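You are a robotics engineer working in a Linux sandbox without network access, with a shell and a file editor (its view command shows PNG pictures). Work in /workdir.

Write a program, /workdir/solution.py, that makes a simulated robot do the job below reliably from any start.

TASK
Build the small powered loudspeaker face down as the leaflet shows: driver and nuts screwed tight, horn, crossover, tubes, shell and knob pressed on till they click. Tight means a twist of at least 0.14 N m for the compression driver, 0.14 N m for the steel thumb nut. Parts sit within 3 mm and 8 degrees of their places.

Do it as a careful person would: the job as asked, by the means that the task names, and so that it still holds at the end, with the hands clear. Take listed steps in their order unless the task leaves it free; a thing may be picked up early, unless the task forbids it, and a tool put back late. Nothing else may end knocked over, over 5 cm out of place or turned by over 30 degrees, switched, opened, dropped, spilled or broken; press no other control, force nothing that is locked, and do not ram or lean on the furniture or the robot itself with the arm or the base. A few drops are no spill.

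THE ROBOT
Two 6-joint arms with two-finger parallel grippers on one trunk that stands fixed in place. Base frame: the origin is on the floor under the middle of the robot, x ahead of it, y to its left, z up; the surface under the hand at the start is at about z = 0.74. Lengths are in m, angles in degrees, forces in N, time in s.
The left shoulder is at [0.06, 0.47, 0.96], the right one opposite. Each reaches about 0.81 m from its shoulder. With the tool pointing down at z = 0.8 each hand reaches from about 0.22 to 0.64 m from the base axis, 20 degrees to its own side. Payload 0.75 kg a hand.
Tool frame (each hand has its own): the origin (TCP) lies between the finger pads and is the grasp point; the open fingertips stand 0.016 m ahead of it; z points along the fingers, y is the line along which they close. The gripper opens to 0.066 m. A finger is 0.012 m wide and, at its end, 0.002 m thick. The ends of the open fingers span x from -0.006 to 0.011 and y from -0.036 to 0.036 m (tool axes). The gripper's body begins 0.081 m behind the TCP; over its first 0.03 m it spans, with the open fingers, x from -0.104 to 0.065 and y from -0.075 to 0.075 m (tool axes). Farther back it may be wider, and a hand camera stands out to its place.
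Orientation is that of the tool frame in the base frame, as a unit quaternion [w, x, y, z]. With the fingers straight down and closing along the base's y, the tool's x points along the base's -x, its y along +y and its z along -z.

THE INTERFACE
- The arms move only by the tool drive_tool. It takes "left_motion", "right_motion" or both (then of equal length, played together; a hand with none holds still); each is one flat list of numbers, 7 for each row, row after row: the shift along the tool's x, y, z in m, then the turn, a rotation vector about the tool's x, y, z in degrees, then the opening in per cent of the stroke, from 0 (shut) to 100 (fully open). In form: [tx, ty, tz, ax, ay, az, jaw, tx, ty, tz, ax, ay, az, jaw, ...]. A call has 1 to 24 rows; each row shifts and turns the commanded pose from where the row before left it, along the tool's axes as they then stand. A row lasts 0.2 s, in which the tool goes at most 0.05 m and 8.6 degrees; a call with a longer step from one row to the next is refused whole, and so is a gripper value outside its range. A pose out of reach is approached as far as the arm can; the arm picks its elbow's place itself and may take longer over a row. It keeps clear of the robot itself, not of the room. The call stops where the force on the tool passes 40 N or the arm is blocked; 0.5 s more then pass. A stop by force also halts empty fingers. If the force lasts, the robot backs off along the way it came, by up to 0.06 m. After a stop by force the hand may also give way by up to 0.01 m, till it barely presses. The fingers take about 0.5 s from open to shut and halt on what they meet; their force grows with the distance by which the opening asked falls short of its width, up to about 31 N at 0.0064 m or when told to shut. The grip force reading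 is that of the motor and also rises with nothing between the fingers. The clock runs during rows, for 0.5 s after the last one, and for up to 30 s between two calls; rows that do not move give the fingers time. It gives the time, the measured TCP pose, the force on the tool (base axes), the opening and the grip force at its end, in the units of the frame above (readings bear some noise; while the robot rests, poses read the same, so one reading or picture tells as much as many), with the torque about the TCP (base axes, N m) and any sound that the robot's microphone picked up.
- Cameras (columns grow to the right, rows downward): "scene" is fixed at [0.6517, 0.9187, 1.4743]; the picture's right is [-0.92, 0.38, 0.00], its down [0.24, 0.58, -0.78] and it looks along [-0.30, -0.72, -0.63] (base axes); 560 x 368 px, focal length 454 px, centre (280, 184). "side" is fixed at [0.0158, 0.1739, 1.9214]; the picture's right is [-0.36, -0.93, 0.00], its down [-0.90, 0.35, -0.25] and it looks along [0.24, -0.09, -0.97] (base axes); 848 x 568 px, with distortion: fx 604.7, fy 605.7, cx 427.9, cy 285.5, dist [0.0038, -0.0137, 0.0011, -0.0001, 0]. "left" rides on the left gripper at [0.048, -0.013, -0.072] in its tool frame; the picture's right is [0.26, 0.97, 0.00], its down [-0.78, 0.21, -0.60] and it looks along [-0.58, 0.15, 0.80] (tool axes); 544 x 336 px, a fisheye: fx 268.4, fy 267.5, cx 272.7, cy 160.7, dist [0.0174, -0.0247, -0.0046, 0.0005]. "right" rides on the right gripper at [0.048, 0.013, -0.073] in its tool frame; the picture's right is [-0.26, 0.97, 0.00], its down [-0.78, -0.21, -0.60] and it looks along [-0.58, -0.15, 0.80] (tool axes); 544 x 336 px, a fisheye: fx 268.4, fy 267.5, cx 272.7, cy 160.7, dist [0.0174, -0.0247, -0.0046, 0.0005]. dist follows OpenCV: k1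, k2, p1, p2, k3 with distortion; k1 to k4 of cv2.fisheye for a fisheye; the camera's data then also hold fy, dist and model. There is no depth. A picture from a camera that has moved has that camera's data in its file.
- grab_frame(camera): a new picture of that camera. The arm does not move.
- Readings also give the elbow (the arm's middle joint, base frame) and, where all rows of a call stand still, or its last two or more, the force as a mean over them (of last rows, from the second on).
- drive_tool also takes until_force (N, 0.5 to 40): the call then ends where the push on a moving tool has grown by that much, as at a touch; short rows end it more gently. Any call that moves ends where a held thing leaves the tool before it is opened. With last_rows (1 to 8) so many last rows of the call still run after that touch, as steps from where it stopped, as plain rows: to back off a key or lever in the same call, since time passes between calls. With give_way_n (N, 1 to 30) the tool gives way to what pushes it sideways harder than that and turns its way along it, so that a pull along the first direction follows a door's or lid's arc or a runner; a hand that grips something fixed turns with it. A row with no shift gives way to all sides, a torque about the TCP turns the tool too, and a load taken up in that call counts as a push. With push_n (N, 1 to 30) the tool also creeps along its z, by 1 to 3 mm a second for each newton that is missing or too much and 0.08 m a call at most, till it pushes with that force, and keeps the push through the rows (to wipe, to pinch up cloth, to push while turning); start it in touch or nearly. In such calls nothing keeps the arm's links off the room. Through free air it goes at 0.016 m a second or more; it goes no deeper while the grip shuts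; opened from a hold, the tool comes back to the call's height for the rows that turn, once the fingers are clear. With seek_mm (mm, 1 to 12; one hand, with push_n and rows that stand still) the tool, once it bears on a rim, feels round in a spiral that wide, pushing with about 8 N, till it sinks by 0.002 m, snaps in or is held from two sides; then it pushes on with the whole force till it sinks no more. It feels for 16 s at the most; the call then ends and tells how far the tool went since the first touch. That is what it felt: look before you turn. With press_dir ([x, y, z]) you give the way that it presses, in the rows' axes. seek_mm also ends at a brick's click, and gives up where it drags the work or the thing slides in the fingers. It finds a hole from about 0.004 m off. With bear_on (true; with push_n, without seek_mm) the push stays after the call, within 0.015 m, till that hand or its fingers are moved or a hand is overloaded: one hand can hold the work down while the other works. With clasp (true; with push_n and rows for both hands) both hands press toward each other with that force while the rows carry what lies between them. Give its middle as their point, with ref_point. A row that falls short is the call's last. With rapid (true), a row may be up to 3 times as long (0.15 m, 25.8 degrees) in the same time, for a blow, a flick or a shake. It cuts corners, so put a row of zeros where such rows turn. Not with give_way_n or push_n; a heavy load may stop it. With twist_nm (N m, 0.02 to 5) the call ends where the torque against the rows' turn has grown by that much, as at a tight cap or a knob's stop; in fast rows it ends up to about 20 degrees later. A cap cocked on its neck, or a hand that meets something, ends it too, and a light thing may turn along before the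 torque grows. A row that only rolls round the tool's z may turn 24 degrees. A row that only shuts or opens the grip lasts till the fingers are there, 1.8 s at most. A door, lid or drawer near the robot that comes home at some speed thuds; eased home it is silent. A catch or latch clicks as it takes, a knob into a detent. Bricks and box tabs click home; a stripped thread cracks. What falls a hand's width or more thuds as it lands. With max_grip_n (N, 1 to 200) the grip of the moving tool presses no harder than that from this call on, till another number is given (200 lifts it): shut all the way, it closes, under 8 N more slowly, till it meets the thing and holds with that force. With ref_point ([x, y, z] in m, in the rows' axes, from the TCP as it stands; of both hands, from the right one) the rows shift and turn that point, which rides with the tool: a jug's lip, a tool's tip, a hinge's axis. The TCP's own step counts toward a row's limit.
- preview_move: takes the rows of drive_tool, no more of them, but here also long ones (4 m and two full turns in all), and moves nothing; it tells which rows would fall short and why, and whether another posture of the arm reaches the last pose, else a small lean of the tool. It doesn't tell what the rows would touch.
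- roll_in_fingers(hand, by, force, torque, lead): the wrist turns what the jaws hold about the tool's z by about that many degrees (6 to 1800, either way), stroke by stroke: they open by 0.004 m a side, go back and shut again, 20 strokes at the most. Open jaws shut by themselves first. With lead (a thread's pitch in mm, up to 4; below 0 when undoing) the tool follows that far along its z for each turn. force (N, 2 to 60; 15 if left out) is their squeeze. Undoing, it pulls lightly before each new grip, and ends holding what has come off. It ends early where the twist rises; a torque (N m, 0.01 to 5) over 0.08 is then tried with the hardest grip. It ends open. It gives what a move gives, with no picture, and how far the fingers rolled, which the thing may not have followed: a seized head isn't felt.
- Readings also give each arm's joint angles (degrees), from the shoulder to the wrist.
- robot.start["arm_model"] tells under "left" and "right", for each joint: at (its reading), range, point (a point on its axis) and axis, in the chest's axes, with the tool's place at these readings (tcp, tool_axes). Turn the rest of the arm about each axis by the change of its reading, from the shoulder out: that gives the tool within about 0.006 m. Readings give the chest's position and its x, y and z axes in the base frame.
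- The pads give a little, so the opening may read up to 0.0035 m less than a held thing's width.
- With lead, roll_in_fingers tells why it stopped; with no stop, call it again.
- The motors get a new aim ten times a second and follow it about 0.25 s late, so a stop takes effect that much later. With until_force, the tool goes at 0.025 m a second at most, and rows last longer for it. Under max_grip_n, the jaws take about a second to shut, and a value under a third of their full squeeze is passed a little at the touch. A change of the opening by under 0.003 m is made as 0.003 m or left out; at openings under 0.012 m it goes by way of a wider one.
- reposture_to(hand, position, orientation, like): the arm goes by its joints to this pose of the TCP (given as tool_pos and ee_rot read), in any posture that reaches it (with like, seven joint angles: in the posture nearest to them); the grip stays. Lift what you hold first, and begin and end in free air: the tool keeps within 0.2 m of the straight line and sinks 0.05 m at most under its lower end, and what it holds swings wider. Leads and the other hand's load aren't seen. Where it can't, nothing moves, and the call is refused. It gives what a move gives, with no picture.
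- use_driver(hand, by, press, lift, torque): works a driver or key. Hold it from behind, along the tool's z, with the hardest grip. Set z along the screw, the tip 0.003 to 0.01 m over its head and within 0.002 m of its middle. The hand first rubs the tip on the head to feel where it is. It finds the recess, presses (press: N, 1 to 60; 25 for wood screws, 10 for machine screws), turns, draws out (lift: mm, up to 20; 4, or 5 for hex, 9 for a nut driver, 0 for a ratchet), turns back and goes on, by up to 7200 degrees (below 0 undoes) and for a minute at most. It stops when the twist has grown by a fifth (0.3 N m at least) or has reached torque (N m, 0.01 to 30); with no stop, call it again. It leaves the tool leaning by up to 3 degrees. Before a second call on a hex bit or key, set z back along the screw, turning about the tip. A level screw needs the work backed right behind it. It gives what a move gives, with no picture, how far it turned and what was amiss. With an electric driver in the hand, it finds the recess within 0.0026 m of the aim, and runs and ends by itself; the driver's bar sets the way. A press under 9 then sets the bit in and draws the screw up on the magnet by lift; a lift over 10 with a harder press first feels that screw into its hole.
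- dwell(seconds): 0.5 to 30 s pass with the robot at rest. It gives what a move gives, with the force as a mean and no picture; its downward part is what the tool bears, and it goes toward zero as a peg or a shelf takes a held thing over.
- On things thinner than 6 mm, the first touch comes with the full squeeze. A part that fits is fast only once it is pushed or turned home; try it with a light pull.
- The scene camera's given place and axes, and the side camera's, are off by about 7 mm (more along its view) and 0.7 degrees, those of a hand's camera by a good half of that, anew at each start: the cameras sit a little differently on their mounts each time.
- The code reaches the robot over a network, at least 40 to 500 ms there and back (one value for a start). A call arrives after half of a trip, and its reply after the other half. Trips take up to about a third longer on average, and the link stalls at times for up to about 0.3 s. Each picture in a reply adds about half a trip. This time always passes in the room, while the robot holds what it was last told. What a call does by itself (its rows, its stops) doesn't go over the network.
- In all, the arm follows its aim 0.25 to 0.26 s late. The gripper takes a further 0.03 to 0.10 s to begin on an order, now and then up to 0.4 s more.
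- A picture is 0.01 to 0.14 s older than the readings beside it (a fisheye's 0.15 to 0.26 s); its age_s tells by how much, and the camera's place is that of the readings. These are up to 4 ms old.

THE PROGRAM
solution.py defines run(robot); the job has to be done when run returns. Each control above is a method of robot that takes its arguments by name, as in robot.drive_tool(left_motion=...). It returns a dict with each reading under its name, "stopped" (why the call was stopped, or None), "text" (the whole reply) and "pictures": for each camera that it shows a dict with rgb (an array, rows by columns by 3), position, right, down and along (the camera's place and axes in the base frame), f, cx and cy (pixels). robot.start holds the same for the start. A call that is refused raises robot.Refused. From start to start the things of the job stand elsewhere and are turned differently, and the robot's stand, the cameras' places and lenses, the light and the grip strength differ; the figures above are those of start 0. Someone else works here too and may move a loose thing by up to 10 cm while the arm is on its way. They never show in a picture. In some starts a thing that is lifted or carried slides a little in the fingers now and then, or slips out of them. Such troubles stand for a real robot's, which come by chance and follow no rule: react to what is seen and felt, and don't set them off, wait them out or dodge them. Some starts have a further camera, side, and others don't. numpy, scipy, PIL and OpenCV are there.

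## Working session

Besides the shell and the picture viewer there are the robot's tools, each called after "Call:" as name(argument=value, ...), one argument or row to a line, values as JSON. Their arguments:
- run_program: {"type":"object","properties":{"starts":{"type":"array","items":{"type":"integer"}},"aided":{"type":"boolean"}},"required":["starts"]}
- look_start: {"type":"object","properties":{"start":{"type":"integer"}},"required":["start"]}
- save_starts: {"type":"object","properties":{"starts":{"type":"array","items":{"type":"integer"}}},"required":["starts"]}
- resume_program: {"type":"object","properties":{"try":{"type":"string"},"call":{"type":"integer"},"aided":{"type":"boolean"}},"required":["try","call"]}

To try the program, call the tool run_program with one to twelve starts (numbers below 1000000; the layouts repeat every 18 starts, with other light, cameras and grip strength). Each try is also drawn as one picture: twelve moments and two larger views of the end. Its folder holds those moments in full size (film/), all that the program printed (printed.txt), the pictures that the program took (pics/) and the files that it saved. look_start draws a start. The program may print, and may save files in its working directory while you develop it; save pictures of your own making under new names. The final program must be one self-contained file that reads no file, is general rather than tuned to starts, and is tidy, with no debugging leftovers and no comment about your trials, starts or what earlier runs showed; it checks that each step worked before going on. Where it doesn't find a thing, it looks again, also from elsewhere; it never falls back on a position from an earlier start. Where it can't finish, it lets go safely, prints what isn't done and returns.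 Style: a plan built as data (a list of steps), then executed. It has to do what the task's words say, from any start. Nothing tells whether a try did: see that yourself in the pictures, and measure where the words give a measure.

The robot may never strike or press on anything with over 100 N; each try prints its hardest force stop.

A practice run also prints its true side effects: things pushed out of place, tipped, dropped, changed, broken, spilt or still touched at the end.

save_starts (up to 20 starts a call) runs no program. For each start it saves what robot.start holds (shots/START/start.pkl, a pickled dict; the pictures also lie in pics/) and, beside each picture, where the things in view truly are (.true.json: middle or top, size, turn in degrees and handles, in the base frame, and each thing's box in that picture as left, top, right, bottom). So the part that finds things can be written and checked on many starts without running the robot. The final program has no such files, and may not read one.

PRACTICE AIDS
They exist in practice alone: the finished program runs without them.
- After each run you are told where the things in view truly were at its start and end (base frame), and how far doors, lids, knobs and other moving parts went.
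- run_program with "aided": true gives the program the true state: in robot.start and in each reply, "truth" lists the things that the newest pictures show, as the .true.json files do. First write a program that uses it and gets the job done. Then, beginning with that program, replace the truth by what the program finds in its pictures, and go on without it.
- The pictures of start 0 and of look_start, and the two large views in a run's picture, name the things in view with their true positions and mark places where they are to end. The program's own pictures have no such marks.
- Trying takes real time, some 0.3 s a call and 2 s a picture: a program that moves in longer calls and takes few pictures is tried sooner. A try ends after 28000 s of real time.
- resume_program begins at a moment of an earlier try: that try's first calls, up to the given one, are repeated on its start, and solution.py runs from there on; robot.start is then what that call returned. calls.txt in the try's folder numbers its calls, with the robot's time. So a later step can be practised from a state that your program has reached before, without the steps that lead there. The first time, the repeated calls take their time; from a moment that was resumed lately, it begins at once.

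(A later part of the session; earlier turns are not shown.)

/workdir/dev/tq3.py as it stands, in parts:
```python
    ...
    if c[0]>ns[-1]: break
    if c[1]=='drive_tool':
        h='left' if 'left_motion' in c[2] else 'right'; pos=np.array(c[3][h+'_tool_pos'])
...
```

Call:
run_program(
  starts=[154,155,156,157,158,159,160,161,162,163],
  aided=true,
)

```text
start 154: the program ran to its end; ended at 2226 s after 1242 calls; force stops 0; side effects: none; picture: runs/033_start154/film.png
truly, at the start (base frame, m): speaker baffle middle [0.47, 0.097, 0.759], turned -87.0 degrees; woofer middle [0.489, -0.158, 0.768], turned -101.0 degrees; amplifier plate middle [0.498, -0.357, 0.756], turned 133.0 degrees; tweeter horn middle [0.298, -0.143, 0.762], turned -81.0 degrees; compression driver middle [0.323, 0.091, 0.754], turned 85.0 degrees; crossover board middle [0.283, -0.366, 0.75], turned -151.0 degrees; red port tube middle [0.295, -0.058, 0.753], turned -134.0 degrees; red port tube middle [0.267, -0.235, 0.753], turned -76.0 degrees; rear shell middle [0.47, 0.463, 0.795], turned -89.0 degrees; steel thumb nut middle [0.331, 0.165, 0.751], turned 27.0 degrees; steel thumb nut middle [0.275, 0.026, 0.751], turned -6.0 degrees; steel thumb nut middle [0.237, 0.03, 0.751], turned -93.0 degrees; steel thumb nut middle [0.319, 0.229, 0.751], turned 135.0 degrees; yellow volume knob middle [0.263, 0.136, 0.748], turned 157.0 degrees; leaflet middle [0.745, 0.027, 0.873], turned -106.0 degrees
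truly, at the end (base frame, m): speaker baffle middle [0.406, 0.027, 0.759], turned -70.0 degrees; woofer middle [0.383, 0.092, 0.788], turned 110.0 degrees; amplifier plate middle [0.406, 0.027, 0.859], turned -70.0 degrees; tweeter horn middle [0.437, -0.056, 0.783], turned -70.0 degrees; compression driver middle [0.437, -0.056, 0.81], turned -104.0 degrees; crossover board middle [0.414, 0.004, 0.775], turned 110.0 degrees; red port tube middle [0.501, -0.045, 0.788], turned 93.0 degrees; red port tube middle [0.381, -0.089, 0.788], turned -165.0 degrees; rear shell middle [0.411, 0.013, 0.815], turned -70.0 degrees; steel thumb nut middle [0.318, 0.12, 0.775], turned -13.0 degrees; steel thumb nut middle [0.447, 0.061, 0.775], turned -58.0 degrees; steel thumb nut middle [0.433, -0.045, 0.868], turned 49.0 degrees; steel thumb nut middle [0.379, 0.099, 0.868], turned 155.0 degrees; yellow volume knob middle [0.443, 0.002, 0.868], turned -35.0 degrees
truly, parts that move: bench power supply amps knob turns from 0 (shut) to 270 (open) degrees: 0 at the start, 0 to 0 on the way, 0 at the end; bench power supply volts knob turns from 0 (shut) to 270 (open) degrees: 0 at the start, 0 to 0 on the way, 0 at the end; power button slides from 0 (shut) to 2 (open) mm: -0 at the start, -0 to -0 on the way, -0 at the end
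second woofer nut: the nut slipped out of the fingers (injected)
compression driver: the driver slipped out of the fingers (injected)
second port tube: the tube slipped out of the fingers (injected)
second port tube: the tube is not where it was
second port tube: the fingers did not close on the tube
second port tube: the tube is not where it was
second port tube: the tube slipped out of the fingers
finished

start 155: the program ran to its end; ended at 2028 s after 958 calls; force stops 0; side effects: sp shell is still touched; picture: runs/033_start155/film.png
truly, at the start (base frame, m): speaker baffle middle [0.445, 0.045, 0.759], turned -100.0 degrees; woofer middle [0.487, -0.248, 0.768], turned 23.0 degrees; amplifier plate middle [0.535, -0.466, 0.756], turned -148.0 degrees; tweeter horn middle [0.343, -0.194, 0.762], turned 19.0 degrees; compression driver middle [0.265, -0.295, 0.754], turned -4.0 degrees; crossover board middle [0.298, -0.433, 0.75], turned 114.0 degrees; red port tube middle [0.275, -0.032, 0.753], turned -105.0 degrees; red port tube middle [0.253, -0.204, 0.753], turned -36.0 degrees; rear shell middle [0.418, 0.396, 0.795], turned -8.0 degrees; steel thumb nut middle [0.237, 0.056, 0.751], turned -35.0 degrees; steel thumb nut middle [0.231, 0.12, 0.751], turned -99.0 degrees; steel thumb nut middle [0.277, 0.131, 0.751], turned -128.0 degrees; steel thumb nut middle [0.369, -0.309, 0.751], turned 44.0 degrees; yellow volume knob middle [0.278, -0.081, 0.748], turned 163.0 degrees
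truly, at the end (base frame, m): speaker baffle middle [0.346, -0.079, 0.782], turned -77.0 degrees; woofer middle [0.337, -0.01, 0.809], turned -167.0 degrees; amplifier plate middle [0.535, -0.466, 0.756], turned -148.0 degrees; tweeter horn middle [0.371, -0.163, 0.808], turned 103.0 degrees; compression driver middle [0.377, -0.161, 0.835], turned 10.0 degrees; crossover board middle [0.355, -0.101, 0.799], turned -77.0 degrees; red port tube middle [0.436, -0.16, 0.799], turned -151.0 degrees; red port tube middle [0.314, -0.188, 0.826], turned 57.0 degrees; rear shell middle [0.361, -0.089, 0.838], turned -77.0 degrees; steel thumb nut middle [0.284, 0.225, 0.751], turned 116.0 degrees; steel thumb nut middle [0.275, 0.026, 0.806], turned 7.0 degrees; steel thumb nut middle [0.393, -0.049, 0.787], turned 25.0 degrees; steel thumb nut middle [0.369, -0.309, 0.751], turned 44.0 degrees; yellow volume knob middle [0.419, -0.223, 0.748], turned -149.0 degrees
truly, parts that move: bench power supply amps knob turns from 0 (shut) to 270 (open) degrees: 0 at the start, 0 to 0 on the way, 0 at the end; bench power supply volts knob turns from 0 (shut) to 270 (open) degrees: 0 at the start, 0 to 0 on the way, 0 at the end; power button slides from 0 (shut) to 2 (open) mm: -0 at the start, -0 to -0 on the way, -0 at the end
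second port tube: the tube does not click
rear shell: the shell slipped out of the fingers (injected)
rear shell: the baffle is not to be seen
rear shell: the baffle is not to be seen
rear shell: the arm was stopped: stopped in row 5 (right hand): the arm was blocked; the commanded pose is now the measured one
rear shell: there is no place to set the shell down
rear shell: the arm was stopped: stopped in row 5 (right hand): the arm was blocked; the commanded pose is now the measured one
rear shell: the arm was stopped: stopped in row 4 (right hand): the arm was blocked; the commanded pose is now the measured one
rear shell: there is no place to set the shell down
crash

start 156: the program ran to its end; ended at 1475 s after 742 calls; force stops 0; side effects: none; picture: runs/033_start156/film.png
truly, at the start (base frame, m): speaker baffle middle [0.493, 0.087, 0.759], turned -92.0 degrees; woofer middle [0.565, -0.149, 0.768], turned -97.0 degrees; amplifier plate middle [0.596, -0.344, 0.756], turned -54.0 degrees; tweeter horn middle [0.361, -0.138, 0.762], turned 62.0 degrees; compression driver middle [0.298, -0.257, 0.754], turned 83.0 degrees; crossover board middle [0.393, -0.342, 0.75], turned -66.0 degrees; red port tube middle [0.309, -0.015, 0.753], turned -141.0 degrees; red port tube middle [0.279, -0.15, 0.753], turned 0.0 degrees; rear shell middle [0.466, 0.442, 0.795], turned -13.0 degrees; steel thumb nut middle [0.453, 0.28, 0.751], turned 7.0 degrees; steel thumb nut middle [0.299, 0.045, 0.751], turned 65.0 degrees; steel thumb nut middle [0.326, 0.148, 0.751], turned 48.0 degrees; steel thumb nut middle [0.35, 0.055, 0.751], turned -93.0 degrees; yellow volume knob middle [0.345, 0.23, 0.748], turned -12.0 degrees
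truly, at the end (base frame, m): speaker baffle middle [0.356, 0.079, 0.759], turned -82.0 degrees; woofer middle [0.356, 0.151, 0.809], turned -83.0 degrees; amplifier plate middle [0.596, -0.344, 0.756], turned -54.0 degrees; tweeter horn middle [0.361, -0.138, 0.762], turned 62.0 degrees; compression driver middle [0.298, -0.257, 0.754], turned 83.0 degrees; crossover board middle [0.393, -0.342, 0.75], turned -66.0 degrees; red port tube middle [0.417, -0.431, 0.753], turned 50.0 degrees; red port tube middle [0.279, -0.15, 0.753], turned 0.0 degrees; rear shell middle [0.466, 0.442, 0.795], turned -13.0 degrees; steel thumb nut middle [0.453, 0.28, 0.751], turned 7.0 degrees; steel thumb nut middle [0.387, 0.301, 0.751], turned 48.0 degrees; steel thumb nut middle [0.507, 0.287, 0.751], turned 152.0 degrees; steel thumb nut middle [0.33, 0.159, 0.772], turned -38.0 degrees; yellow volume knob middle [0.327, 0.319, 0.748], turned -42.0 degrees
truly, parts that move: bench power supply amps knob turns from 0 (shut) to 270 (open) degrees: 0 at the start, 0 to 0 on the way, 0 at the end; bench power supply volts knob turns from 0 (shut) to 270 (open) degrees: 0 at the start, 0 to 0 on the way, 0 at the end; power button slides from 0 (shut) to 2 (open) mm: -0 at the start, -0 to -0 on the way, -0 at the end
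woofer: the nut slipped out of the fingers
woofer: the woofer slipped out of the fingers (injected)
woofer: a woofer is missing
woofer: a woofer is missing
woofer: a woofer is missing
woofer: the nut is not where it was
woofer: a woofer is missing
woofer: a woofer is missing
woofer: a woofer is missing
crash

start 157: the program ran to its end; ended at 2378 s after 1206 calls; force stops 0; side effects: none; picture: runs/033_start157/film.png
truly, at the start (base frame, m): speaker baffle middle [0.44, 0.08, 0.759], turned -90.0 degrees; woofer middle [0.503, -0.142, 0.768], turned -88.0 degrees; amplifier plate middle [0.485, -0.388, 0.756], turned -76.0 degrees; tweeter horn middle [0.373, -0.167, 0.762], turned -131.0 degrees; compression driver middle [0.302, -0.296, 0.754], turned -55.0 degrees; crossover board middle [0.222, -0.288, 0.75], turned -8.0 degrees; red port tube middle [0.238, 0.015, 0.753], turned 100.0 degrees; red port tube middle [0.346, -0.421, 0.753], turned 109.0 degrees; rear shell middle [0.356, 0.409, 0.795], turned -89.0 degrees; steel thumb nut middle [0.27, 0.122, 0.751], turned -104.0 degrees; steel thumb nut middle [0.305, 0.209, 0.751], turned -52.0 degrees; steel thumb nut middle [0.233, 0.079, 0.751], turned -54.0 degrees; steel thumb nut middle [0.303, -0.011, 0.751], turned -90.0 degrees; yellow volume knob middle [0.288, -0.163, 0.748], turned -96.0 degrees
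truly, at the end (base frame, m): speaker baffle middle [0.411, -0.124, 0.759], turned -93.0 degrees; woofer middle [0.415, -0.057, 0.788], turned -93.0 degrees; amplifier plate middle [0.411, -0.125, 0.859], turned -94.0 degrees; tweeter horn middle [0.406, -0.212, 0.783], turned -93.0 degrees; compression driver middle [0.406, -0.212, 0.81], turned -59.0 degrees; crossover board middle [0.409, -0.148, 0.775], turned -94.0 degrees; red port tube middle [0.341, -0.22, 0.788], turned 29.0 degrees; red port tube middle [0.469, -0.228, 0.788], turned -136.0 degrees; rear shell middle [0.41, -0.139, 0.815], turned -93.0 degrees; steel thumb nut middle [0.368, -0.004, 0.775], turned -151.0 degrees; steel thumb nut middle [0.415, -0.047, 0.868], turned 133.0 degrees; steel thumb nut middle [0.462, -0.109, 0.775], turned 160.0 degrees; steel thumb nut middle [0.407, -0.201, 0.873], turned -38.0 degrees; yellow volume knob middle [0.359, -0.357, 0.748], turned -81.0 degrees; leaflet middle [0.72, 0.101, 0.873], turned -79.0 degrees
truly, parts that move: bench power supply amps knob turns from 0 (shut) to 270 (open) degrees: 0 at the start, 0 to 0 on the way, 0 at the end; bench power supply volts knob turns from 0 (shut) to 270 (open) degrees: 0 at the start, 0 to 0 on the way, 0 at the end; power button slides from 0 (shut) to 2 (open) mm: -0 at the start, -0 to -0 on the way, -0 at the end
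horn: the horn slipped out of the fingers
second port tube: the tube slipped out of the fingers (injected)
first plate nut: the nut slipped out of the fingers
second plate nut: the nut slipped out of the fingers (injected)
second plate nut: the arm was stopped: stopped in row 4 (right hand): the arm was blocked; the commanded pose is now the measured one
second plate nut: the nut slipped out of the fingers
second plate nut: the fingers did not close on the nut
second plate nut: the fingers did not close on the nut
second plate nut: the fingers did not close on the nut
second plate nut: the fingers did not close on the nut
second plate nut: the fingers did not close on the nut
crash

start 158: the program ran to its end; ended at 2356 s after 1247 calls; force stops 0; side effects: none; picture: runs/033_start158/film.png
truly, at the start (base frame, m): speaker baffle middle [0.48, 0.071, 0.759], turned -92.0 degrees; woofer middle [0.569, -0.16, 0.768], turned -96.0 degrees; amplifier plate middle [0.588, -0.4, 0.756], turned -127.0 degrees; tweeter horn middle [0.378, -0.227, 0.762], turned -105.0 degrees; compression driver middle [0.434, -0.393, 0.754], turned 23.0 degrees; crossover board middle [0.329, -0.414, 0.75], turned 39.0 degrees; red port tube middle [0.335, -0.033, 0.753], turned -32.0 degrees; red port tube middle [0.261, -0.028, 0.753], turned 122.0 degrees; rear shell middle [0.461, 0.418, 0.795], turned 141.0 degrees; steel thumb nut middle [0.333, 0.053, 0.751], turned -96.0 degrees; steel thumb nut middle [0.354, -0.118, 0.751], turned 79.0 degrees; steel thumb nut middle [0.304, 0.131, 0.751], turned 41.0 degrees; steel thumb nut middle [0.397, -0.321, 0.751], turned 82.0 degrees; yellow volume knob middle [0.445, -0.114, 0.748], turned -67.0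 degrees
truly, at the end (base frame, m): speaker baffle middle [0.353, 0.056, 0.759], turned -84.0 degrees; woofer middle [0.345, 0.124, 0.788], turned -84.0 degrees; amplifier plate middle [0.354, 0.057, 0.859], turned -84.0 degrees; tweeter horn middle [0.363, -0.031, 0.783], turned -84.0 degrees; compression driver middle [0.363, -0.031, 0.81], turned 14.0 degrees; crossover board middle [0.356, 0.032, 0.775], turned -83.0 degrees; red port tube middle [0.428, -0.036, 0.788], turned -146.0 degrees; red port tube middle [0.301, -0.05, 0.788], turned 143.0 degrees; rear shell middle [0.355, 0.041, 0.815], turned -84.0 degrees; steel thumb nut middle [0.29, 0.168, 0.775], turned -104.0 degrees; steel thumb nut middle [0.362, -0.02, 0.868], turned -13.0 degrees; steel thumb nut middle [0.345, 0.133, 0.868], turned -109.0 degrees; steel thumb nut middle [0.401, 0.08, 0.775], turned -56.0 degrees; yellow volume knob middle [0.384, 0.024, 0.868], turned -136.0 degrees
truly, parts that move: bench power supply amps knob turns from 0 (shut) to 270 (open) degrees: 0 at the start, 0 to 0 on the way, 0 at the end; bench power supply volts knob turns from 0 (shut) to 270 (open) degrees: 0 at the start, 0 to 0 on the way, 0 at the end; power button slides from 0 (shut) to 2 (open) mm: -0 at the start, -0 to -0 on the way, -0 at the end
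first woofer nut: the nut slipped out of the fingers (injected)
crossover: the crossover slipped out of the fingers (injected)
first port tube: the tube does not click
rear shell: the nut slipped out of the fingers
rear shell: the shell slipped out of the fingers
finished

start 159: the program ran to its end; ended at 3051 s after 1478 calls; force stops 0; side effects: none; picture: runs/033_start159/film.png
truly, at the start (base frame, m): speaker baffle middle [0.44, 0.08, 0.759], turned -90.0 degrees; woofer middle [0.511, -0.161, 0.768], turned -90.0 degrees; amplifier plate middle [0.574, -0.369, 0.756], turned -90.0 degrees; tweeter horn middle [0.328, -0.149, 0.762], turned -39.0 degrees; compression driver middle [0.363, -0.306, 0.754], turned -2.0 degrees; crossover board middle [0.301, -0.275, 0.75], turned 179.0 degrees; red port tube middle [0.276, 0.162, 0.753], turned -148.0 degrees; red port tube middle [0.413, -0.412, 0.753], turned 75.0 degrees; rear shell middle [0.403, 0.47, 0.795], turned 55.0 degrees; steel thumb nut middle [0.234, 0.039, 0.751], turned 77.0 degrees; steel thumb nut middle [0.284, 0.091, 0.751], turned 79.0 degrees; steel thumb nut middle [0.29, -0.031, 0.751], turned -137.0 degrees; steel thumb nut middle [0.246, -0.264, 0.751], turned 92.0 degrees; yellow volume knob middle [0.225, -0.122, 0.748], turned -18.0 degrees
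truly, at the end (base frame, m): speaker baffle middle [0.332, -0.029, 0.759], turned -92.0 degrees; woofer middle [0.335, 0.039, 0.788], turned -3.0 degrees; amplifier plate middle [0.332, -0.029, 0.859], turned -92.0 degrees; tweeter horn middle [0.328, -0.117, 0.783], turned 88.0 degrees; compression driver middle [0.328, -0.117, 0.81], turned 27.0 degrees; crossover board middle [0.331, -0.053, 0.775], turned 88.0 degrees; red port tube middle [0.392, -0.132, 0.788], turned 68.0 degrees; red port tube middle [0.264, -0.126, 0.788], turned -74.0 degrees; rear shell middle [0.331, -0.044, 0.815], turned -93.0 degrees; steel thumb nut middle [0.335, 0.048, 0.868], turned -146.0 degrees; steel thumb nut middle [0.287, 0.091, 0.775], turned 82.0 degrees; steel thumb nut middle [0.329, -0.106, 0.868], turned -51.0 degrees; steel thumb nut middle [0.383, -0.013, 0.775], turned -55.0 degrees; yellow volume knob middle [0.356, -0.066, 0.868], turned -21.0 degrees
truly, parts that move: bench power supply amps knob turns from 0 (shut) to 270 (open) degrees: 0 at the start, 0 to 0 on the way, 0 at the end; bench power supply volts knob turns from 0 (shut) to 270 (open) degrees: 0 at the start, 0 to 0 on the way, 0 at the end; power button slides from 0 (shut) to 2 (open) mm: -0 at the start, -0 to -0 on the way, -0 at the end
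woofer: the nut slipped out of the fingers
first port tube: the tube slipped out of the fingers (injected)
first port tube: the tube does not click
rear shell: the shell slipped out of the fingers (injected)
rear shell: the baffle is not to be seen
rear shell: the baffle is not to be seen
rear shell: the baffle is not to be seen
rear shell: the baffle is not to be seen
finished

start 160: the program ran to its end; ended at 2220 s after 1140 calls; force stops 0; side effects: none; picture: runs/033_start160/film.png
truly, at the start (base frame, m): speaker baffle middle [0.523, 0.073, 0.759], turned -88.0 degrees; woofer middle [0.612, -0.159, 0.768], turned -89.0 degrees; amplifier plate middle [0.579, -0.365, 0.756], turned 19.0 degrees; tweeter horn middle [0.481, -0.162, 0.762], turned -120.0 degrees; compression driver middle [0.328, -0.273, 0.754], turned 39.0 degrees; crossover board middle [0.386, -0.426, 0.75], turned -76.0 degrees; red port tube middle [0.358, 0.058, 0.753], turned 87.0 degrees; red port tube middle [0.37, -0.187, 0.753], turned -154.0 degrees; rear shell middle [0.518, 0.475, 0.795], turned 113.0 degrees; steel thumb nut middle [0.375, 0.16, 0.751], turned 80.0 degrees; steel thumb nut middle [0.391, -0.067, 0.751], turned -171.0 degrees; steel thumb nut middle [0.386, 0.232, 0.751], turned -164.0 degrees; steel thumb nut middle [0.323, -0.122, 0.751], turned 31.0 degrees; yellow volume knob middle [0.418, -0.259, 0.748], turned -177.0 degrees
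truly, at the end (base frame, m): speaker baffle middle [0.382, 0.058, 0.759], turned -90.0 degrees; woofer middle [0.382, 0.127, 0.788], turned -90.0 degrees; amplifier plate middle [0.383, 0.059, 0.859], turned -90.0 degrees; tweeter horn middle [0.382, -0.03, 0.783], turned -90.0 degrees; compression driver middle [0.382, -0.03, 0.81], turned 113.0 degrees; crossover board middle [0.382, 0.034, 0.775], turned 90.0 degrees; red port tube middle [0.446, -0.042, 0.788], turned 47.0 degrees; red port tube middle [0.318, -0.042, 0.788], turned -106.0 degrees; rear shell middle [0.382, 0.043, 0.815], turned -90.0 degrees; steel thumb nut middle [0.382, 0.135, 0.868], turned 95.0 degrees; steel thumb nut middle [0.332, 0.176, 0.775], turned -137.0 degrees; steel thumb nut middle [0.432, 0.076, 0.775], turned -180.0 degrees; steel thumb nut middle [0.382, -0.019, 0.868], turned -37.0 degrees; yellow volume knob middle [0.409, 0.023, 0.868], turned 54.0 degrees
truly, parts that move: bench power supply amps knob turns from 0 (shut) to 270 (open) degrees: 0 at the start, 0 to 0 on the way, 0 at the end; bench power supply volts knob turns from 0 (shut) to 270 (open) degrees: 0 at the start, 0 to 0 on the way, 0 at the end; power button slides from 0 (shut) to 2 (open) mm: -0 at the start, -0 to -0 on the way, -0 at the end
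first woofer nut: the nut slipped out of the fingers (injected)
crossover: the crossover slipped out of the fingers
compression driver: the driver slipped out of the fingers (injected)
first port tube: the tube slipped out of the fingers (injected)
amplifier plate: the amplifier is not where it was
finished

start 161: the program ran to its end; ended at 1981 s after 1159 calls; force stops 0; side effects: none; picture: runs/033_start161/film.png
truly, at the start (base frame, m): speaker baffle middle [0.561, 0.135, 0.759], turned -106.0 degrees; woofer middle [0.627, -0.154, 0.768], turned 174.0 degrees; amplifier plate middle [0.557, -0.357, 0.756], turned 4.0 degrees; tweeter horn middle [0.487, -0.102, 0.762], turned -96.0 degrees; compression driver middle [0.32, -0.241, 0.754], turned -142.0 degrees; crossover board middle [0.384, -0.389, 0.75], turned 19.0 degrees; red port tube middle [0.437, -0.205, 0.753], turned -46.0 degrees; red port tube middle [0.345, -0.072, 0.753], turned 76.0 degrees; rear shell middle [0.519, 0.511, 0.795], turned 122.0 degrees; steel thumb nut middle [0.323, 0.168, 0.751], turned 154.0 degrees; steel thumb nut middle [0.399, 0.044, 0.751], turned 71.0 degrees; steel thumb nut middle [0.312, -0.005, 0.751], turned -69.0 degrees; steel thumb nut middle [0.358, -0.011, 0.751], turned 152.0 degrees; yellow volume knob middle [0.508, -0.215, 0.748], turned 145.0 degrees
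truly, at the end (base frame, m): speaker baffle middle [0.391, 0.007, 0.759], turned -83.0 degrees; woofer middle [0.382, 0.074, 0.788], turned -173.0 degrees; amplifier plate middle [0.392, 0.008, 0.859], turned -82.0 degrees; tweeter horn middle [0.402, -0.08, 0.783], turned -83.0 degrees; compression driver middle [0.402, -0.08, 0.81], turned -149.0 degrees; crossover board middle [0.394, -0.016, 0.775], turned 97.0 degrees; red port tube middle [0.467, -0.084, 0.788], turned -157.0 degrees; red port tube middle [0.34, -0.1, 0.788], turned -9.0 degrees; rear shell middle [0.393, -0.007, 0.815], turned -82.0 degrees; steel thumb nut middle [0.381, 0.084, 0.868], turned 109.0 degrees; steel thumb nut middle [0.438, 0.032, 0.775], turned 10.0 degrees; steel thumb nut middle [0.401, -0.069, 0.868], turned -129.0 degrees; steel thumb nut middle [0.326, 0.118, 0.775], turned 105.0 degrees; yellow volume knob middle [0.422, -0.024, 0.868], turned 152.0 degrees
truly, parts that move: bench power supply amps knob turns from 0 (shut) to 270 (open) degrees: 0 at the start, 0 to 0 on the way, 0 at the end; bench power supply volts knob turns from 0 (shut) to 270 (open) degrees: 0 at the start, 0 to 0 on the way, 0 at the end; power button slides from 0 (shut) to 2 (open) mm: -0 at the start, -0 to -0 on the way, -0 at the end
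second woofer nut: the open fingers caught on something
first port tube: the tube does not click
rear shell: the shell slipped out of the fingers
finished

start 162: the program ran to its end; ended at 2485 s after 1303 calls; force stops 0; side effects: none; picture: runs/033_start162/film.png
truly, at the start (base frame, m): speaker baffle middle [0.44, 0.08, 0.759], turned -90.0 degrees; woofer middle [0.499, -0.163, 0.768], turned -98.0 degrees; amplifier plate middle [0.428, -0.381, 0.756], turned 11.0 degrees; tweeter horn middle [0.287, 0.001, 0.762], turned 94.0 degrees; compression driver middle [0.276, -0.227, 0.754], turned -90.0 degrees; crossover board middle [0.23, -0.354, 0.75], turned 18.0 degrees; red port tube middle [0.364, -0.188, 0.753], turned 53.0 degrees; red port tube middle [0.238, -0.1, 0.753], turned 46.0 degrees; rear shell middle [0.428, 0.454, 0.795], turned 120.0 degrees; steel thumb nut middle [0.233, 0.337, 0.751], turned 60.0 degrees; steel thumb nut middle [0.225, 0.105, 0.751], turned -33.0 degrees; steel thumb nut middle [0.323, -0.1, 0.751], turned -102.0 degrees; steel thumb nut middle [0.611, 0.05, 0.751], turned 173.0 degrees; yellow volume knob middle [0.288, 0.207, 0.748], turned -124.0 degrees; leaflet middle [0.751, 0.073, 0.873], turned -94.0 degrees
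truly, at the end (base frame, m): speaker baffle middle [0.36, 0.021, 0.759], turned -80.0 degrees; woofer middle [0.348, 0.087, 0.788], turned -80.0 degrees; amplifier plate middle [0.36, 0.021, 0.859], turned -80.0 degrees; tweeter horn middle [0.375, -0.066, 0.783], turned 100.0 degrees; compression driver middle [0.375, -0.066, 0.81], turned -123.0 degrees; crossover board middle [0.364, -0.003, 0.775], turned -80.0 degrees; red port tube middle [0.314, -0.089, 0.788], turned 41.0 degrees; red port tube middle [0.44, -0.066, 0.788], turned -154.0 degrees; rear shell middle [0.362, 0.006, 0.815], turned -80.0 degrees; steel thumb nut middle [0.406, 0.047, 0.775], turned -176.0 degrees; steel thumb nut middle [0.29, 0.128, 0.775], turned 12.0 degrees; steel thumb nut middle [0.373, -0.055, 0.868], turned -101.0 degrees; steel thumb nut middle [0.346, 0.096, 0.868], turned 172.0 degrees; yellow volume knob middle [0.392, -0.009, 0.868], turned -114.0 degrees
truly, parts that move: bench power supply amps knob turns from 0 (shut) to 270 (open) degrees: 0 at the start, 0 to 0 on the way, 0 at the end; bench power supply volts knob turns from 0 (shut) to 270 (open) degrees: 0 at the start, 0 to 0 on the way, 0 at the end; power button slides from 0 (shut) to 2 (open) mm: -0 at the start, -0 to -0 on the way, -0 at the end
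woofer: the woofer slipped out of the fingers
woofer: the woofer slipped out of the fingers (injected)
first woofer nut: the nut slipped out of the fingers
second woofer nut: the nut is not where it was
second woofer nut: the nut is not where it was
second woofer nut: the nut slipped out of the fingers
first port tube: the tube slipped out of the fingers (injected)
first plate nut: the nut slipped out of the fingers (injected)
finished

start 163: the program ran to its end; ended at 2220 s after 1185 calls; force stops 0; side effects: none; picture: runs/033_start163/film.png
truly, at the start (base frame, m): speaker baffle middle [0.44, 0.03, 0.759], turned -90.0 degrees; woofer middle [0.509, -0.199, 0.768], turned -97.0 degrees; amplifier plate middle [0.556, -0.378, 0.756], turned -14.0 degrees; tweeter horn middle [0.366, -0.191, 0.762], turned -158.0 degrees; compression driver middle [0.297, -0.333, 0.754], turned -109.0 degrees; crossover board middle [0.283, -0.468, 0.75], turned -180.0 degrees; red port tube middle [0.26, -0.208, 0.753], turned -155.0 degrees; red port tube middle [0.231, -0.045, 0.753], turned 16.0 degrees; rear shell middle [0.439, 0.389, 0.795], turned 110.0 degrees; steel thumb nut middle [0.279, 0.116, 0.751], turned 172.0 degrees; steel thumb nut middle [0.274, -0.134, 0.751], turned -17.0 degrees; steel thumb nut middle [0.303, -0.08, 0.751], turned 109.0 degrees; steel thumb nut middle [0.369, -0.297, 0.751], turned -109.0 degrees; yellow volume knob middle [0.215, -0.399, 0.748], turned 170.0 degrees; leaflet middle [0.716, 0.031, 0.873], turned -93.0 degrees
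truly, at the end (base frame, m): speaker baffle middle [0.396, 0.033, 0.759], turned -83.0 degrees; woofer middle [0.388, 0.101, 0.788], turned 7.0 degrees; amplifier plate middle [0.397, 0.034, 0.859], turned -83.0 degrees; tweeter horn middle [0.407, -0.054, 0.783], turned -83.0 degrees; compression driver middle [0.407, -0.054, 0.81], turned -72.0 degrees; crossover board middle [0.399, 0.009, 0.775], turned 97.0 degrees; red port tube middle [0.345, -0.074, 0.788], turned 53.0 degrees; red port tube middle [0.472, -0.058, 0.788], turned -156.0 degrees; rear shell middle [0.398, 0.018, 0.815], turned -83.0 degrees; steel thumb nut middle [0.332, 0.144, 0.775], turned 63.0 degrees; steel thumb nut middle [0.405, -0.043, 0.868], turned 0.0 degrees; steel thumb nut middle [0.387, 0.11, 0.868], turned 177.0 degrees; steel thumb nut middle [0.444, 0.057, 0.775], turned 81.0 degrees; yellow volume knob middle [0.427, 0.001, 0.868], turned 71.0 degrees
truly, parts that move: bench power supply amps knob turns from 0 (shut) to 270 (open) degrees: 0 at the start, 0 to 0 on the way, 0 at the end; bench power supply volts knob turns from 0 (shut) to 270 (open) degrees: 0 at the start, 0 to 0 on the way, 0 at the end; power button slides from 0 (shut) to 2 (open) mm: -0 at the start, -0 to -0 on the way, -0 at the end
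first woofer nut: the nut slipped out of the fingers
first woofer nut: the nut slipped out of the fingers (injected)
compression driver: the driver slipped out of the fingers (injected)
first port tube: the tube does not click
second port tube: the tube does not click
finished
```

```bash
cd /workdir; f=runs/033_start157/log.txt; n=$(grep -n "INJECTED DROP on site nut" $f | tail -1 | cut -d: -f1); sed -n "$((n-3)),\$p" $f | grep -vE "^  #[0-9]+ t=.*g=0\.[0-9] *$" | sed -E "s/drive_tool //; s/; the commanded.*//; s/ M=\[[^]]*\]//; s/(baff|shel|woof|cros|horn|driv|tube|knob):[^ ]*( tilt [^ ]*)? ?//g" | grep -vE "look (left|right) [0-9.]+s *$" | cut -c1-210 | head -90
```

```text
  #977 look right 0.5s nut:0.77/67[-4,-2,1 tilt 0/0] ampl:0.83/240[-4,-2,1,-1d]
  aligned? [ 0.1  0.7 14.5 -0.   0.   0.1]
  #978 t=1893.2 {'right_motion': 3} pos=[0.4153, -0.177, 0.9026] F=[0.4, -0.2, -2.9] w=0.0198 g=33.6  
INJECTED DROP on site nut 0.005
TROUBLE second plate nut the nut slipped out of the fingers (injected)
release 
  #984 look right 0.5s ampl:0.83/237[-4,-2,1,-1d] 
  #986 look right 0.5s ampl:0.79/356[-4,-2,1,-1d] 
  #988 look right 0.4s ampl:0.66/176[-4,-2,1,-1d]
  on site? nut [15. 17. 14.]
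found nut (412.6,-189.0,865.5) yaw -91.1 tilt 0.1
  #988 look right 0.6s ampl:0.87/228[-4,-2,1,-1d] nut:0.76/26[-5,-2,3] 
  #988 look right 0.6s ampl:0.80/353[-4,-2,1,-1d] nut:0.63/39[-4,-2,1] 
  #988 look right 0.5s ampl:0.70/165[-4,-2,1,-1d] nut:0.48/26[-4,-2,1]
take_stock _
  #990 look right 0.7s ampl:0.82/236[-4,-2,1,-1d] nut:0.76/17[-3,-2,1] nut:0.75/39[-4,-2,1] 
  #993 look left 1.1s ampl:0.83/193[-3,-3,1,-1d] nut:0.67/25[-2,-2,1]
  #995 look left 0.3s ampl:0.82/102[-4,-3,1,-1d] nut:0.73/38[-3,-2,1]
  #998 look right 0.6s ampl:0.85/190[-3,-2,1,-1d] nut:0.64/27[-4,-2,1] 
  #1000 look right 0.6s ampl:0.67/249[-3,-2,1,-1d] nut:0.54/17[-3,-2,1] nut:0.77/32[-4,-2,1] 
fit second plate nut
carry Leg(right nut tilt 0 from (413.1,-189.2,863.0) yaw -91.1 tilt 0.1 to (414.3,-189.3,857.5) yaw 29.1 tilt 0.1 cost 0.2 last=True)
  #1002 look right 0.5s ampl:0.86/203[-3,-2,1,-1d] nut:0.71/26[-4,-2,1]
  #1004 look right 0.6s ampl:0.83/246[-3,-2,1,-1d] nut:0.75/47[-4,-2,1]
  #1006 t=1953.2 {'right_motion': 1, 'max_grip_n': 200} pos=[0.4162, -0.1797, 0.8883] F=[0.5, 0.6, 4.8] w=0.0192 g=33.2  
  #1007 t=1954.8 {'right_motion': 4} pos=[0.4093, -0.1824, 0.8909] F=[-0.6, 1.4, -20.0] w=0.0185 g=33.1  
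  upset baffle 0.48 [(np.float64(0.88), 0)]
  #1008 look right 1.8s nut:0.76/61[-6,-2,1 tilt 1/0] ampl:0.84/196[-4,-2,1,-0d]
seat right second plate nut (77.0,0.0,97.0) yaw 120.0 tilt 0.0
  #1009 t=1958.6 {'right_motion': 4} pos=[0.408, -0.1834, 0.8968] F=[1.9, 3.0, -21.6] w=0.0187 g=33.1  
  #1010 look right 1.8s nut:0.75/61[-5,-2,1 tilt 1/2] ampl:0.55/208[-4,-0,-3,-0d tilt 0/2]
  #1011 t=1962.2 {'right_motion': 3} pos=[0.4114, -0.1839, 0.8974] F=[5.2, 5.3, -19.3] w=0.0187 g=32.9  
  #1012 look right 1.8s nut:0.74/60[-6,-2,2 tilt 1/2] ampl:0.57/211[-6,-0,-3,-0d tilt 0/2]
  aligned? [ 0.1 -2.  13.  -0.4  0.6 -0.2]
  #1013 t=1966.0 {'right_motion': 4} pos=[0.4094, -0.1829, 0.9007] F=[5.1, 4.3, -21.2] w=0.0187 g=32.9  
  #1014 look right 1.8s nut:0.72/60[-6,-3,2 tilt 1/2] ampl:0.46/220[-5,-0,-5,-0d tilt 0/3]
  #1015 t=1969.6 {'right_motion': 3} pos=[0.4119, -0.1858, 0.8956] F=[7.4, 6.3, -20.1] w=0.0187 g=32.8  
  upset baffle 0.26 [(np.float64(0.65), 0)]
  #1016 look right 1.8s nut:0.81/59[-6,-2,0 tilt 1/1] ampl:0.56/182[-5,-4,-1,-0d tilt 0/1]
  aligned? [-0.7  3.3  8.5 -0.2  0.6 -1.5]
  #1017 t=1973.3 {'right_motion': 4} pos=[0.4098, -0.1901, 0.8913] F=[0.5, -2.3, -14.5] w=0.0187 g=33.4 STOP stopped in row 4 (right hand): the arm was blocked
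TROUBLE second plate nut the arm was stopped: stopped in row 4 (right hand): the arm was blocked
release 
  #1018 t=1974.3 {'right_motion': 1} pos=[0.4099, -0.1904, 0.8912] F=[-0.7, -2.3, -13.5] w=0.0185 g=33.2  stops so far: 1
  #1019 t=1976.1 {'right_motion': 5} pos=[0.4052, -0.1879, 0.9028] F=[1.9, 3.4, -22.8] w=0.0187 g=33.1  stops so far: 1
  #1020 look right 1.9s nut:0.74/57[-6,-2,1 tilt 3/3] ampl:0.30/209[-1,-1,-6,2d tilt 0/3]
lay right (445.0,-375.0,740.0) yaw 15.0 tilt 0.0
  way [0.5  0.45 0.49 0.51 0.45 0.49 0.51] (403.5,-196.4,902.6) yaw 32.8 tilt 174.1 (403.5,-196.4,923.8) yaw 32.8 tilt 174.1 (480.0,-340.0,923.8) yaw 0.8 tilt 177.1 (480.0,-340.0,829.9) yaw 0.8 tilt 177.1 (447.
  #1021 t=1981.2 {'right_motion': 24} pos=[0.4316, -0.2216, 0.9593] F=[2.3, 1.0, -0.4] w=0.0 g=25.5 STOP stopped in row 6 (right hand): the held thing left the tool
TROUBLE second plate nut the nut slipped out of the fingers
release 
take_stock _
  #1022 t=1982.8 {'right_motion': 1} pos=[0.4317, -0.2207, 0.9615] F=[-0.4, 0.2, -1.9] w=0.0658 g=0.0  stops so far: 1
  #1023 t=1984.6 {'right_motion': 5} pos=[0.4079, -0.2079, 0.9383] F=[-2.8, -1.7, -0.8] w=0.0658 g=0.1  stops so far: 1
  #1024 look right 0.6s ampl:0.48/269[-2,2,1,2d] 
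  #1025 t=1989.8 {'right_motion': 16} pos=[0.4109, -0.2356, 0.8916] F=[1.6, 0.5, 0.2] w=0.0658 g=0.0  stops so far: 1
  #1026 look right 0.7s ampl:0.72/349[-3,1,1,1d] nut:0.47/6[-3,1,1]
  #1027 t=1994.8 {'right_motion': 15} pos=[0.4183, -0.3404, 0.8158] F=[0.0, 1.3, 1.6] w=0.0658 g=0.0  stops so far: 1
  #1028 look right 0.6s ampl:0.71/54[-3,1,1,1d]
struck off knob 0.12
  candidate nut 0.68 0.33 (377.7,-145.4,862.5) yaw -89.6 tilt 77.0
  candidate knob 0.81 0.44 (349.6,-352.4,751.0) yaw -12.8 tilt 90.0
  candidate knob 0.89 0.8 (357.7,-356.2,740.0) yaw -0.0 tilt 0.0
  candidate knob 0.77 0.62 (357.7,-356.2,757.0) yaw 0.0 tilt 180.0
found knob (357.7,-356.2,740.0) yaw -0.0 tilt 0.0
  #1029 t=2002.9 {'right_motion': 18} pos=[0.3491, -0.3421, 0.8726] F=[-1.0, -0.2, -1.3] w=0.0658 g=0.0  stops so far: 1
  #1031 t=2006.1 {'right_motion': 7} pos=[0.3184, -0.3634, 0.8516] F=[1.2, 0.0, -0.5] w=0.0658 g=0.1  stops so far: 1
  #1032 look right 0.5s ampl:0.79/46[-3,1,1,0d] 
  rests knob [ 32.  -7.  -6.  -9. -28. -21. -19. -20.  -6.  -2.  -1. -22. -20. -20. -19. -21.  20.  32.]
  #1033 t=2010.5 {'right_motion': 9} pos=[0.3343, -0.4348, 1.0392] F=[-1.1, 0.4, -1.4] w=0.0658 g=0.0  stops so far: 1
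  #1034 t=2014.2 {'left_motion': 14} pos=[0.4451, 0.0924, 0.9586] F=[-3.4, 3.2, -1.3] w=0.0655 g=0.0  stops so far: 1
  #1035 look left 0.4s ampl:0.65/77[-3,0,1,0d] nut:0.62/24[-3,-0,1]
  #1036 t=2017.7 {'left_motion': 9} pos=[0.2687, 0.017, 0.9825] F=[-2.2, 3.7, -1.0] w=0.0655 g=0.1  stops so far: 1
  #1037 look left 0.5s ampl:0.86/127[-3,-0,1,0d] nut:0.68/21[-2,-1,1]
  #1038 t=2021.5 {'left_motion': 10} pos=[0.2669, 0.2594, 0.9836] F=[1.5, -1.6, 0.5] w=0.0655 g=0.0  stops so far: 1
  #1040 t=2025.0 {'left_motion': 10} pos=[0.3318, 0.5036, 0.9795] F=[-2.1, 0.2, -1.0] w=0.0655 g=0.0  stops so far: 1
  #1042 t=2027.9 {'left_motion': 8} pos=[0.5118, 0.5322, 0.976] F=[-3.5, -0.5, -0.6] w=0.0655 g=0.0  stops so far: 1
  #1044 t=2031.2 {'left_motion': 10} pos=[0.5095, 0.2822, 0.9756] F=[-4.6, 1.5, -0.5] w=0.0655 g=0.0  stops so far: 1
  #1046 t=2034.5 {'left_motion': 10} pos=[0.333, 0.4374, 1.0383] F=[2.6, 0.3, 0.8] w=0.0655 g=0.1  stops so far: 1
  #1047 t=2038.3 {'right_motion': 15} pos=[0.446, -0.0758, 0.9572] F=[-2.1, -1.9, -1.3] w=0.0658 g=0.0  stops so far: 1
  #1048 look right 0.2s ampl:0.89/122[-3,-0,1,0d] nut:0.83/20[-2,-1,1]
  #1049 t=2041.8 {'right_motion': 10} pos=[0.2179, -0.0154, 0.972] F=[0.1, 0.4, -1.0] w=0.0658 g=0.0  stops so far: 1
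  #1050 look right 0.4s ampl:0.82/75[-3,-1,1,0d] nut:0.71/21[-2,-1,1] 
  #1051 t=2045.5 {'right_motion': 10} pos=[0.2735, -0.2476, 0.979] F=[1.5, 1.4, 0.6] w=0.0658 g=0.0  stops so far: 1
  #1052 look right 0.6s ampl:0.81/88[-3,-1,1,0d] 
  #1053 t=2049.4 {'right_motion': 10} pos=[0.3376, -0.4922, 0.9755] F=[-1.0, 0.4, -1.4] w=0.0658 g=0.1  stops so far: 1
  #1055 t=2052.6 {'right_motion': 8} pos=[0.5154, -0.5244, 0.9709] F=[-3.4, 0.3, -1.7] w=0.0658 g=0.1  stops so far: 1
  #1057 t=2055.8 {'right_motion': 10} pos=[0.5136, -0.2668, 0.9689] F=[-4.2, -1.1, -0.6] w=0.0658 g=0.1  stops so far: 1
  candidate nut 0.68 0.41 (371.2,-145.5,862.5) yaw -80.8 tilt 77.0
  candidate nut 0.77 0.32 (377.6,-164.6,877.0) yaw 0.0 tilt 180.0
```

```bash
cd /workdir && grep -E "on site\?|INJECTED|upset .*, (5|1[01])\)" runs/033_start*/log.txt | cut -c10-150
```

```text
start154/log.txt:INJECTED DROP on site nut 0.0
start154/log.txt:  on site? nut [17. 14. -5.]
start154/log.txt:INJECTED DROP on site driver 0.005
start154/log.txt:  on site? driver [128. 117.  59.]
start154/log.txt:INJECTED DROP on site tube 0.012
start154/log.txt:  on site? tube [-315. -317. -318.]
start154/log.txt:INJECTED DROP tube (367.2,-100.2,819.7) yaw 138.3 tilt 11.3
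start154/log.txt:  on site? tube [-327. -321. -334.]
start155/log.txt:INJECTED DROP on site shell 0.0
start156/log.txt:INJECTED DROP nut (489.2,207.2,789.3) yaw 25.4 tilt 1.1
start156/log.txt:INJECTED DROP on site woofer 0.0
start157/log.txt:INJECTED DROP horn (371.0,-504.8,799.3) yaw -132.5 tilt 0.4
start157/log.txt:INJECTED DROP on site tube 0.02
start157/log.txt:  on site? tube [139. 130. 121.]
start157/log.txt:  upset shell 0.09 [(np.float64(0.87), 0), (np.float64(0.8), 5), (np.float64(0.8), 11)]
start157/log.txt:INJECTED DROP nut (359.8,129.6,762.6) yaw 84.5 tilt 0.5
start157/log.txt:INJECTED DROP on site nut 0.005
start157/log.txt:  on site? nut [15. 17. 14.]
start158/log.txt:  upset woofer 0.33 [(np.float64(0.82), 0), (np.float64(0.82), 5), (np.float64(0.82), 11)]
start158/log.txt:INJECTED DROP on site nut 0.0
start158/log.txt:  on site? nut [51. 61. 38.]
start158/log.txt:INJECTED DROP on site crossover 0.0
start158/log.txt:  upset driver 0.44 [(np.float64(0.74), 0), (np.float64(0.74), 5), (np.float64(0.74), 11)]
start158/log.txt:INJECTED DROP shell (361.2,312.9,856.9) yaw 29.3 tilt 2.1
start159/log.txt:INJECTED DROP on site tube 0.02
start159/log.txt:  on site? tube [105. 105.  84.]
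start159/log.txt:INJECTED DROP on site shell 0.012
start160/log.txt:INJECTED DROP on site nut 0.02
start160/log.txt:  on site? nut [43. 50. 33.]
start160/log.txt:INJECTED DROP crossover (419.0,-143.3,809.1) yaw 38.1 tilt 1.0
start160/log.txt:INJECTED DROP on site driver 0.0
start160/log.txt:  on site? driver [98. 77. 23.]
start160/log.txt:INJECTED DROP on site tube 0.0
start160/log.txt:  on site? tube [131. 113.  76.]
start161/log.txt:INJECTED DROP shell (476.1,468.1,851.5) yaw 99.2 tilt 0.3
start162/log.txt:INJECTED DROP woofer (566.6,-209.9,824.4) yaw -44.9 tilt 0.9
start162/log.txt:  upset woofer 0.54 [(np.float64(0.8), 5), (np.float64(0.8), 11)]
start162/log.txt:INJECTED DROP on site woofer 0.0
start162/log.txt:  upset nut 0.6 [(np.float64(0.81), 5)]
start162/log.txt:INJECTED DROP on site tube 0.0
start162/log.txt:  on site? tube [127. 123.  87.]
start162/log.txt:  upset nut 0.61 [(np.float64(0.8), 5), (np.float64(0.8), 11)]
start162/log.txt:INJECTED DROP on site nut 0.0
start162/log.txt:  on site? nut [40. 44. 28.]
start163/log.txt:INJECTED DROP nut (309.8,-95.8,791.9) yaw -54.7 tilt 1.1
start163/log.txt:INJECTED DROP on site nut 0.012
start163/log.txt:  on site? nut [47. 49. 33.]
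start163/log.txt:INJECTED DROP on site driver 0.0
start163/log.txt:  on site? driver [131. 116.  44.]
```

```bash
cd /workdir && f=runs/033_start157/log.txt; n=$(grep -n "candidate nut 0.77 0.32" $f | tail -1 | cut -d: -f1); sed -n "$n,\$p" $f | grep -E "^found|^carry|TROUBLE|rests|struck|g=[1-9]|candidate" | sed -E "s/drive_tool //; s/; the commanded.*//; s/ M=\[[^]]*\]//" | cut -c1-170 | head -24; echo; f=runs/033_start155/log.txt; n=$(grep -n "INJECTED" $f | tail -1 | cut -d: -f1);  sed -n "$((n-2)),\$p" $f | grep -E "^found|^carry|TROUBLE|rests|struck|heard|aligned|candidate (shell|baffle)" | sed -E "s/drive_tool //; s/; the commanded.*//; s/ M=\[[^]]*\]//" | cut -c1-170 | head -40
```

```text
  candidate nut 0.77 0.32 (377.6,-164.6,877.0) yaw 0.0 tilt 180.0
  candidate nut 0.68 0.33 (377.7,-145.4,862.5) yaw -89.6 tilt 77.0
  candidate nut 0.79 0.32 (377.6,-164.6,877.0) yaw 0.0 tilt 180.0
  candidate nut 0.76 0.26 (358.7,-160.0,877.0) yaw -90.0 tilt 180.0
found nut (377.6,-164.6,877.0) yaw 0.0 tilt 180.0
  rests nut [  9. -10.  -6. -12. -15. -16. -16. -16. -16. -22. -13. -12. -15. -13. -16. -14.  -3.  -2.]
carry Leg(right nut tilt 0 from (370.6,-163.1,853.9) yaw 0.0 tilt 0.1 to (403.8,-203.0,857.5) yaw 26.7 tilt 0.2 cost 0.2 last=True)
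  #1104 t=2166.5 {'right_motion': 1, 'max_grip_n': 200} pos=[0.3735, -0.154, 0.8784] F=[1.3, 0.6, 0.6] w=0.0 g=25.7  stops so far: 1
TROUBLE second plate nut the fingers did not close on the nut
carry Leg(right nut tilt 0 from (370.6,-162.9,853.9) yaw 45.1 tilt 0.3 to (403.9,-202.8,857.5) yaw 26.6 tilt 0.2 cost 0.2 last=True)
  #1129 t=2218.8 {'right_motion': 1, 'max_grip_n': 200} pos=[0.3727, -0.1544, 0.877] F=[-0.8, -1.1, 0.1] w=0.0 g=26.0  stops so far: 1
TROUBLE second plate nut the fingers did not close on the nut
carry Leg(right nut tilt 0 from (370.3,-163.0,853.8) yaw 45.1 tilt 0.5 to (403.8,-202.8,857.5) yaw 41.6 tilt 0.2 cost 0.2 last=True)
  #1156 t=2273.9 {'right_motion': 1, 'max_grip_n': 200} pos=[0.3746, -0.1532, 0.88] F=[-0.4, 0.3, 0.4] w=0.0 g=25.7  stops so far: 1
TROUBLE second plate nut the fingers did not close on the nut
carry Leg(right nut tilt 1 from (370.7,-162.9,853.8) yaw 45.1 tilt 0.7 to (404.0,-202.6,857.5) yaw 26.5 tilt 0.2 cost 0.3 last=True)
  #1181 t=2325.1 {'right_motion': 1, 'max_grip_n': 200} pos=[0.3725, -0.154, 0.8783] F=[0.3, -0.2, -0.2] w=0.0 g=25.2  stops so far: 1
TROUBLE second plate nut the fingers did not close on the nut
carry Leg(right nut tilt 1 from (370.6,-163.1,853.7) yaw 45.2 tilt 0.8 to (403.8,-202.8,857.5) yaw 26.6 tilt 0.2 cost 0.4 last=True)
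  #1206 t=2377.7 {'right_motion': 1, 'max_grip_n': 200} pos=[0.3728, -0.154, 0.8788] F=[0.5, -0.1, 0.9] w=0.0 g=26.1  stops so far: 1
TROUBLE second plate nut the fingers did not close on the nut

  aligned? [-0.7  0.3  7.7 -0.2 -0.1 -0. ]
TROUBLE rear shell the shell slipped out of the fingers (injected)
struck off baffle 0.37
  candidate shell 0.55 0.38 (394.7,35.7,740.0) yaw -76.9 tilt 0.0
  candidate shell 0.34 0.36 (396.0,32.4,740.0) yaw 102.9 tilt 0.0
  candidate baffle 0.61 0.36 (388.1,38.2,740.0) yaw -78.7 tilt 0.0
  candidate baffle 0.3 0.12 (395.8,54.0,740.0) yaw 102.4 tilt 0.0
  candidate shell 0.65 0.38 (396.1,29.8,740.0) yaw -78.0 tilt 0.0
  candidate shell 0.37 0.33 (396.3,31.0,740.0) yaw 102.6 tilt 0.0
  candidate baffle 0.6 0.32 (383.8,34.5,740.0) yaw -77.5 tilt 0.0
  candidate baffle 0.3 0.13 (393.2,36.7,740.0) yaw 101.7 tilt 0.0
  candidate shell 0.58 0.35 (396.3,41.9,740.0) yaw -76.4 tilt 0.0
  candidate shell 0.37 0.35 (396.1,43.2,740.0) yaw 103.8 tilt 0.0
  candidate baffle 0.6 0.32 (383.8,34.5,740.0) yaw -77.5 tilt 0.0
  candidate baffle 0.28 0.13 (404.2,37.2,740.0) yaw 102.0 tilt 0.0
TROUBLE rear shell the baffle is not to be seen
  #801 t=1619.1 {'left_motion': 21} pos=[0.3745, 0.1043, 0.8728] F=[4.7, 6.7, 15.5] w=0.066 g=0.1  heard: snap
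struck off nut 0.06
struck off knob 0.03
  candidate shell 0.62 0.33 (406.8,19.5,740.0) yaw -79.4 tilt 0.0
  candidate shell 0.37 0.29 (407.4,17.0,740.0) yaw 100.3 tilt 0.0
  candidate baffle 0.56 0.33 (385.7,16.5,740.0) yaw -78.2 tilt 0.0
  candidate baffle 0.33 0.16 (410.5,0.7,740.0) yaw 102.1 tilt 0.0
  candidate baffle 0.56 0.34 (385.7,16.5,740.0) yaw -78.2 tilt 0.0
  candidate baffle 0.33 0.17 (411.8,0.9,740.0) yaw 102.5 tilt 0.0
found nut (280.7,223.9,740.0) yaw -0.0 tilt 0.0
  rests nut [ 26. -12. -17. -17. -16. -22. -21. -17. -13. -23. -22. -15. -14. -16. -14. -10.   2.  26.]
  candidate shell 0.52 0.32 (416.4,-19.6,740.0) yaw -80.2 tilt 0.0
  candidate shell 0.35 0.29 (418.1,-16.7,740.0) yaw 99.7 tilt 0.0
  candidate baffle 0.55 0.34 (393.9,7.6,740.0) yaw -80.2 tilt 0.0
  candidate baffle 0.35 0.11 (397.5,-2.4,740.0) yaw 101.3 tilt 0.0
TROUBLE rear shell the baffle is not to be seen
  candidate shell 0.43 0.27 (386.0,-77.0,740.0) yaw -166.3 tilt 0.0
  candidate shell 0.33 0.27 (386.0,-77.0,740.0) yaw 13.7 tilt 0.0
  candidate shell 0.72 0.38 (414.5,-36.9,740.0) yaw -78.8 tilt 0.0
  candidate shell 0.38 0.35 (414.9,-33.7,740.0) yaw 101.8 tilt 0.0
found shell (414.5,-36.9,740.0) yaw -78.8 tilt 0.0
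  candidate baffle 0.44 0.41 (398.4,-75.0,740.0) yaw 103.2 tilt 0.0
  candidate baffle 0.53 0.44 (394.5,-58.0,740.0) yaw -76.6 tilt 0.0
  candidate baffle 0.58 0.55 (390.5,-41.8,740.0) yaw -76.6 tilt 0.0
```

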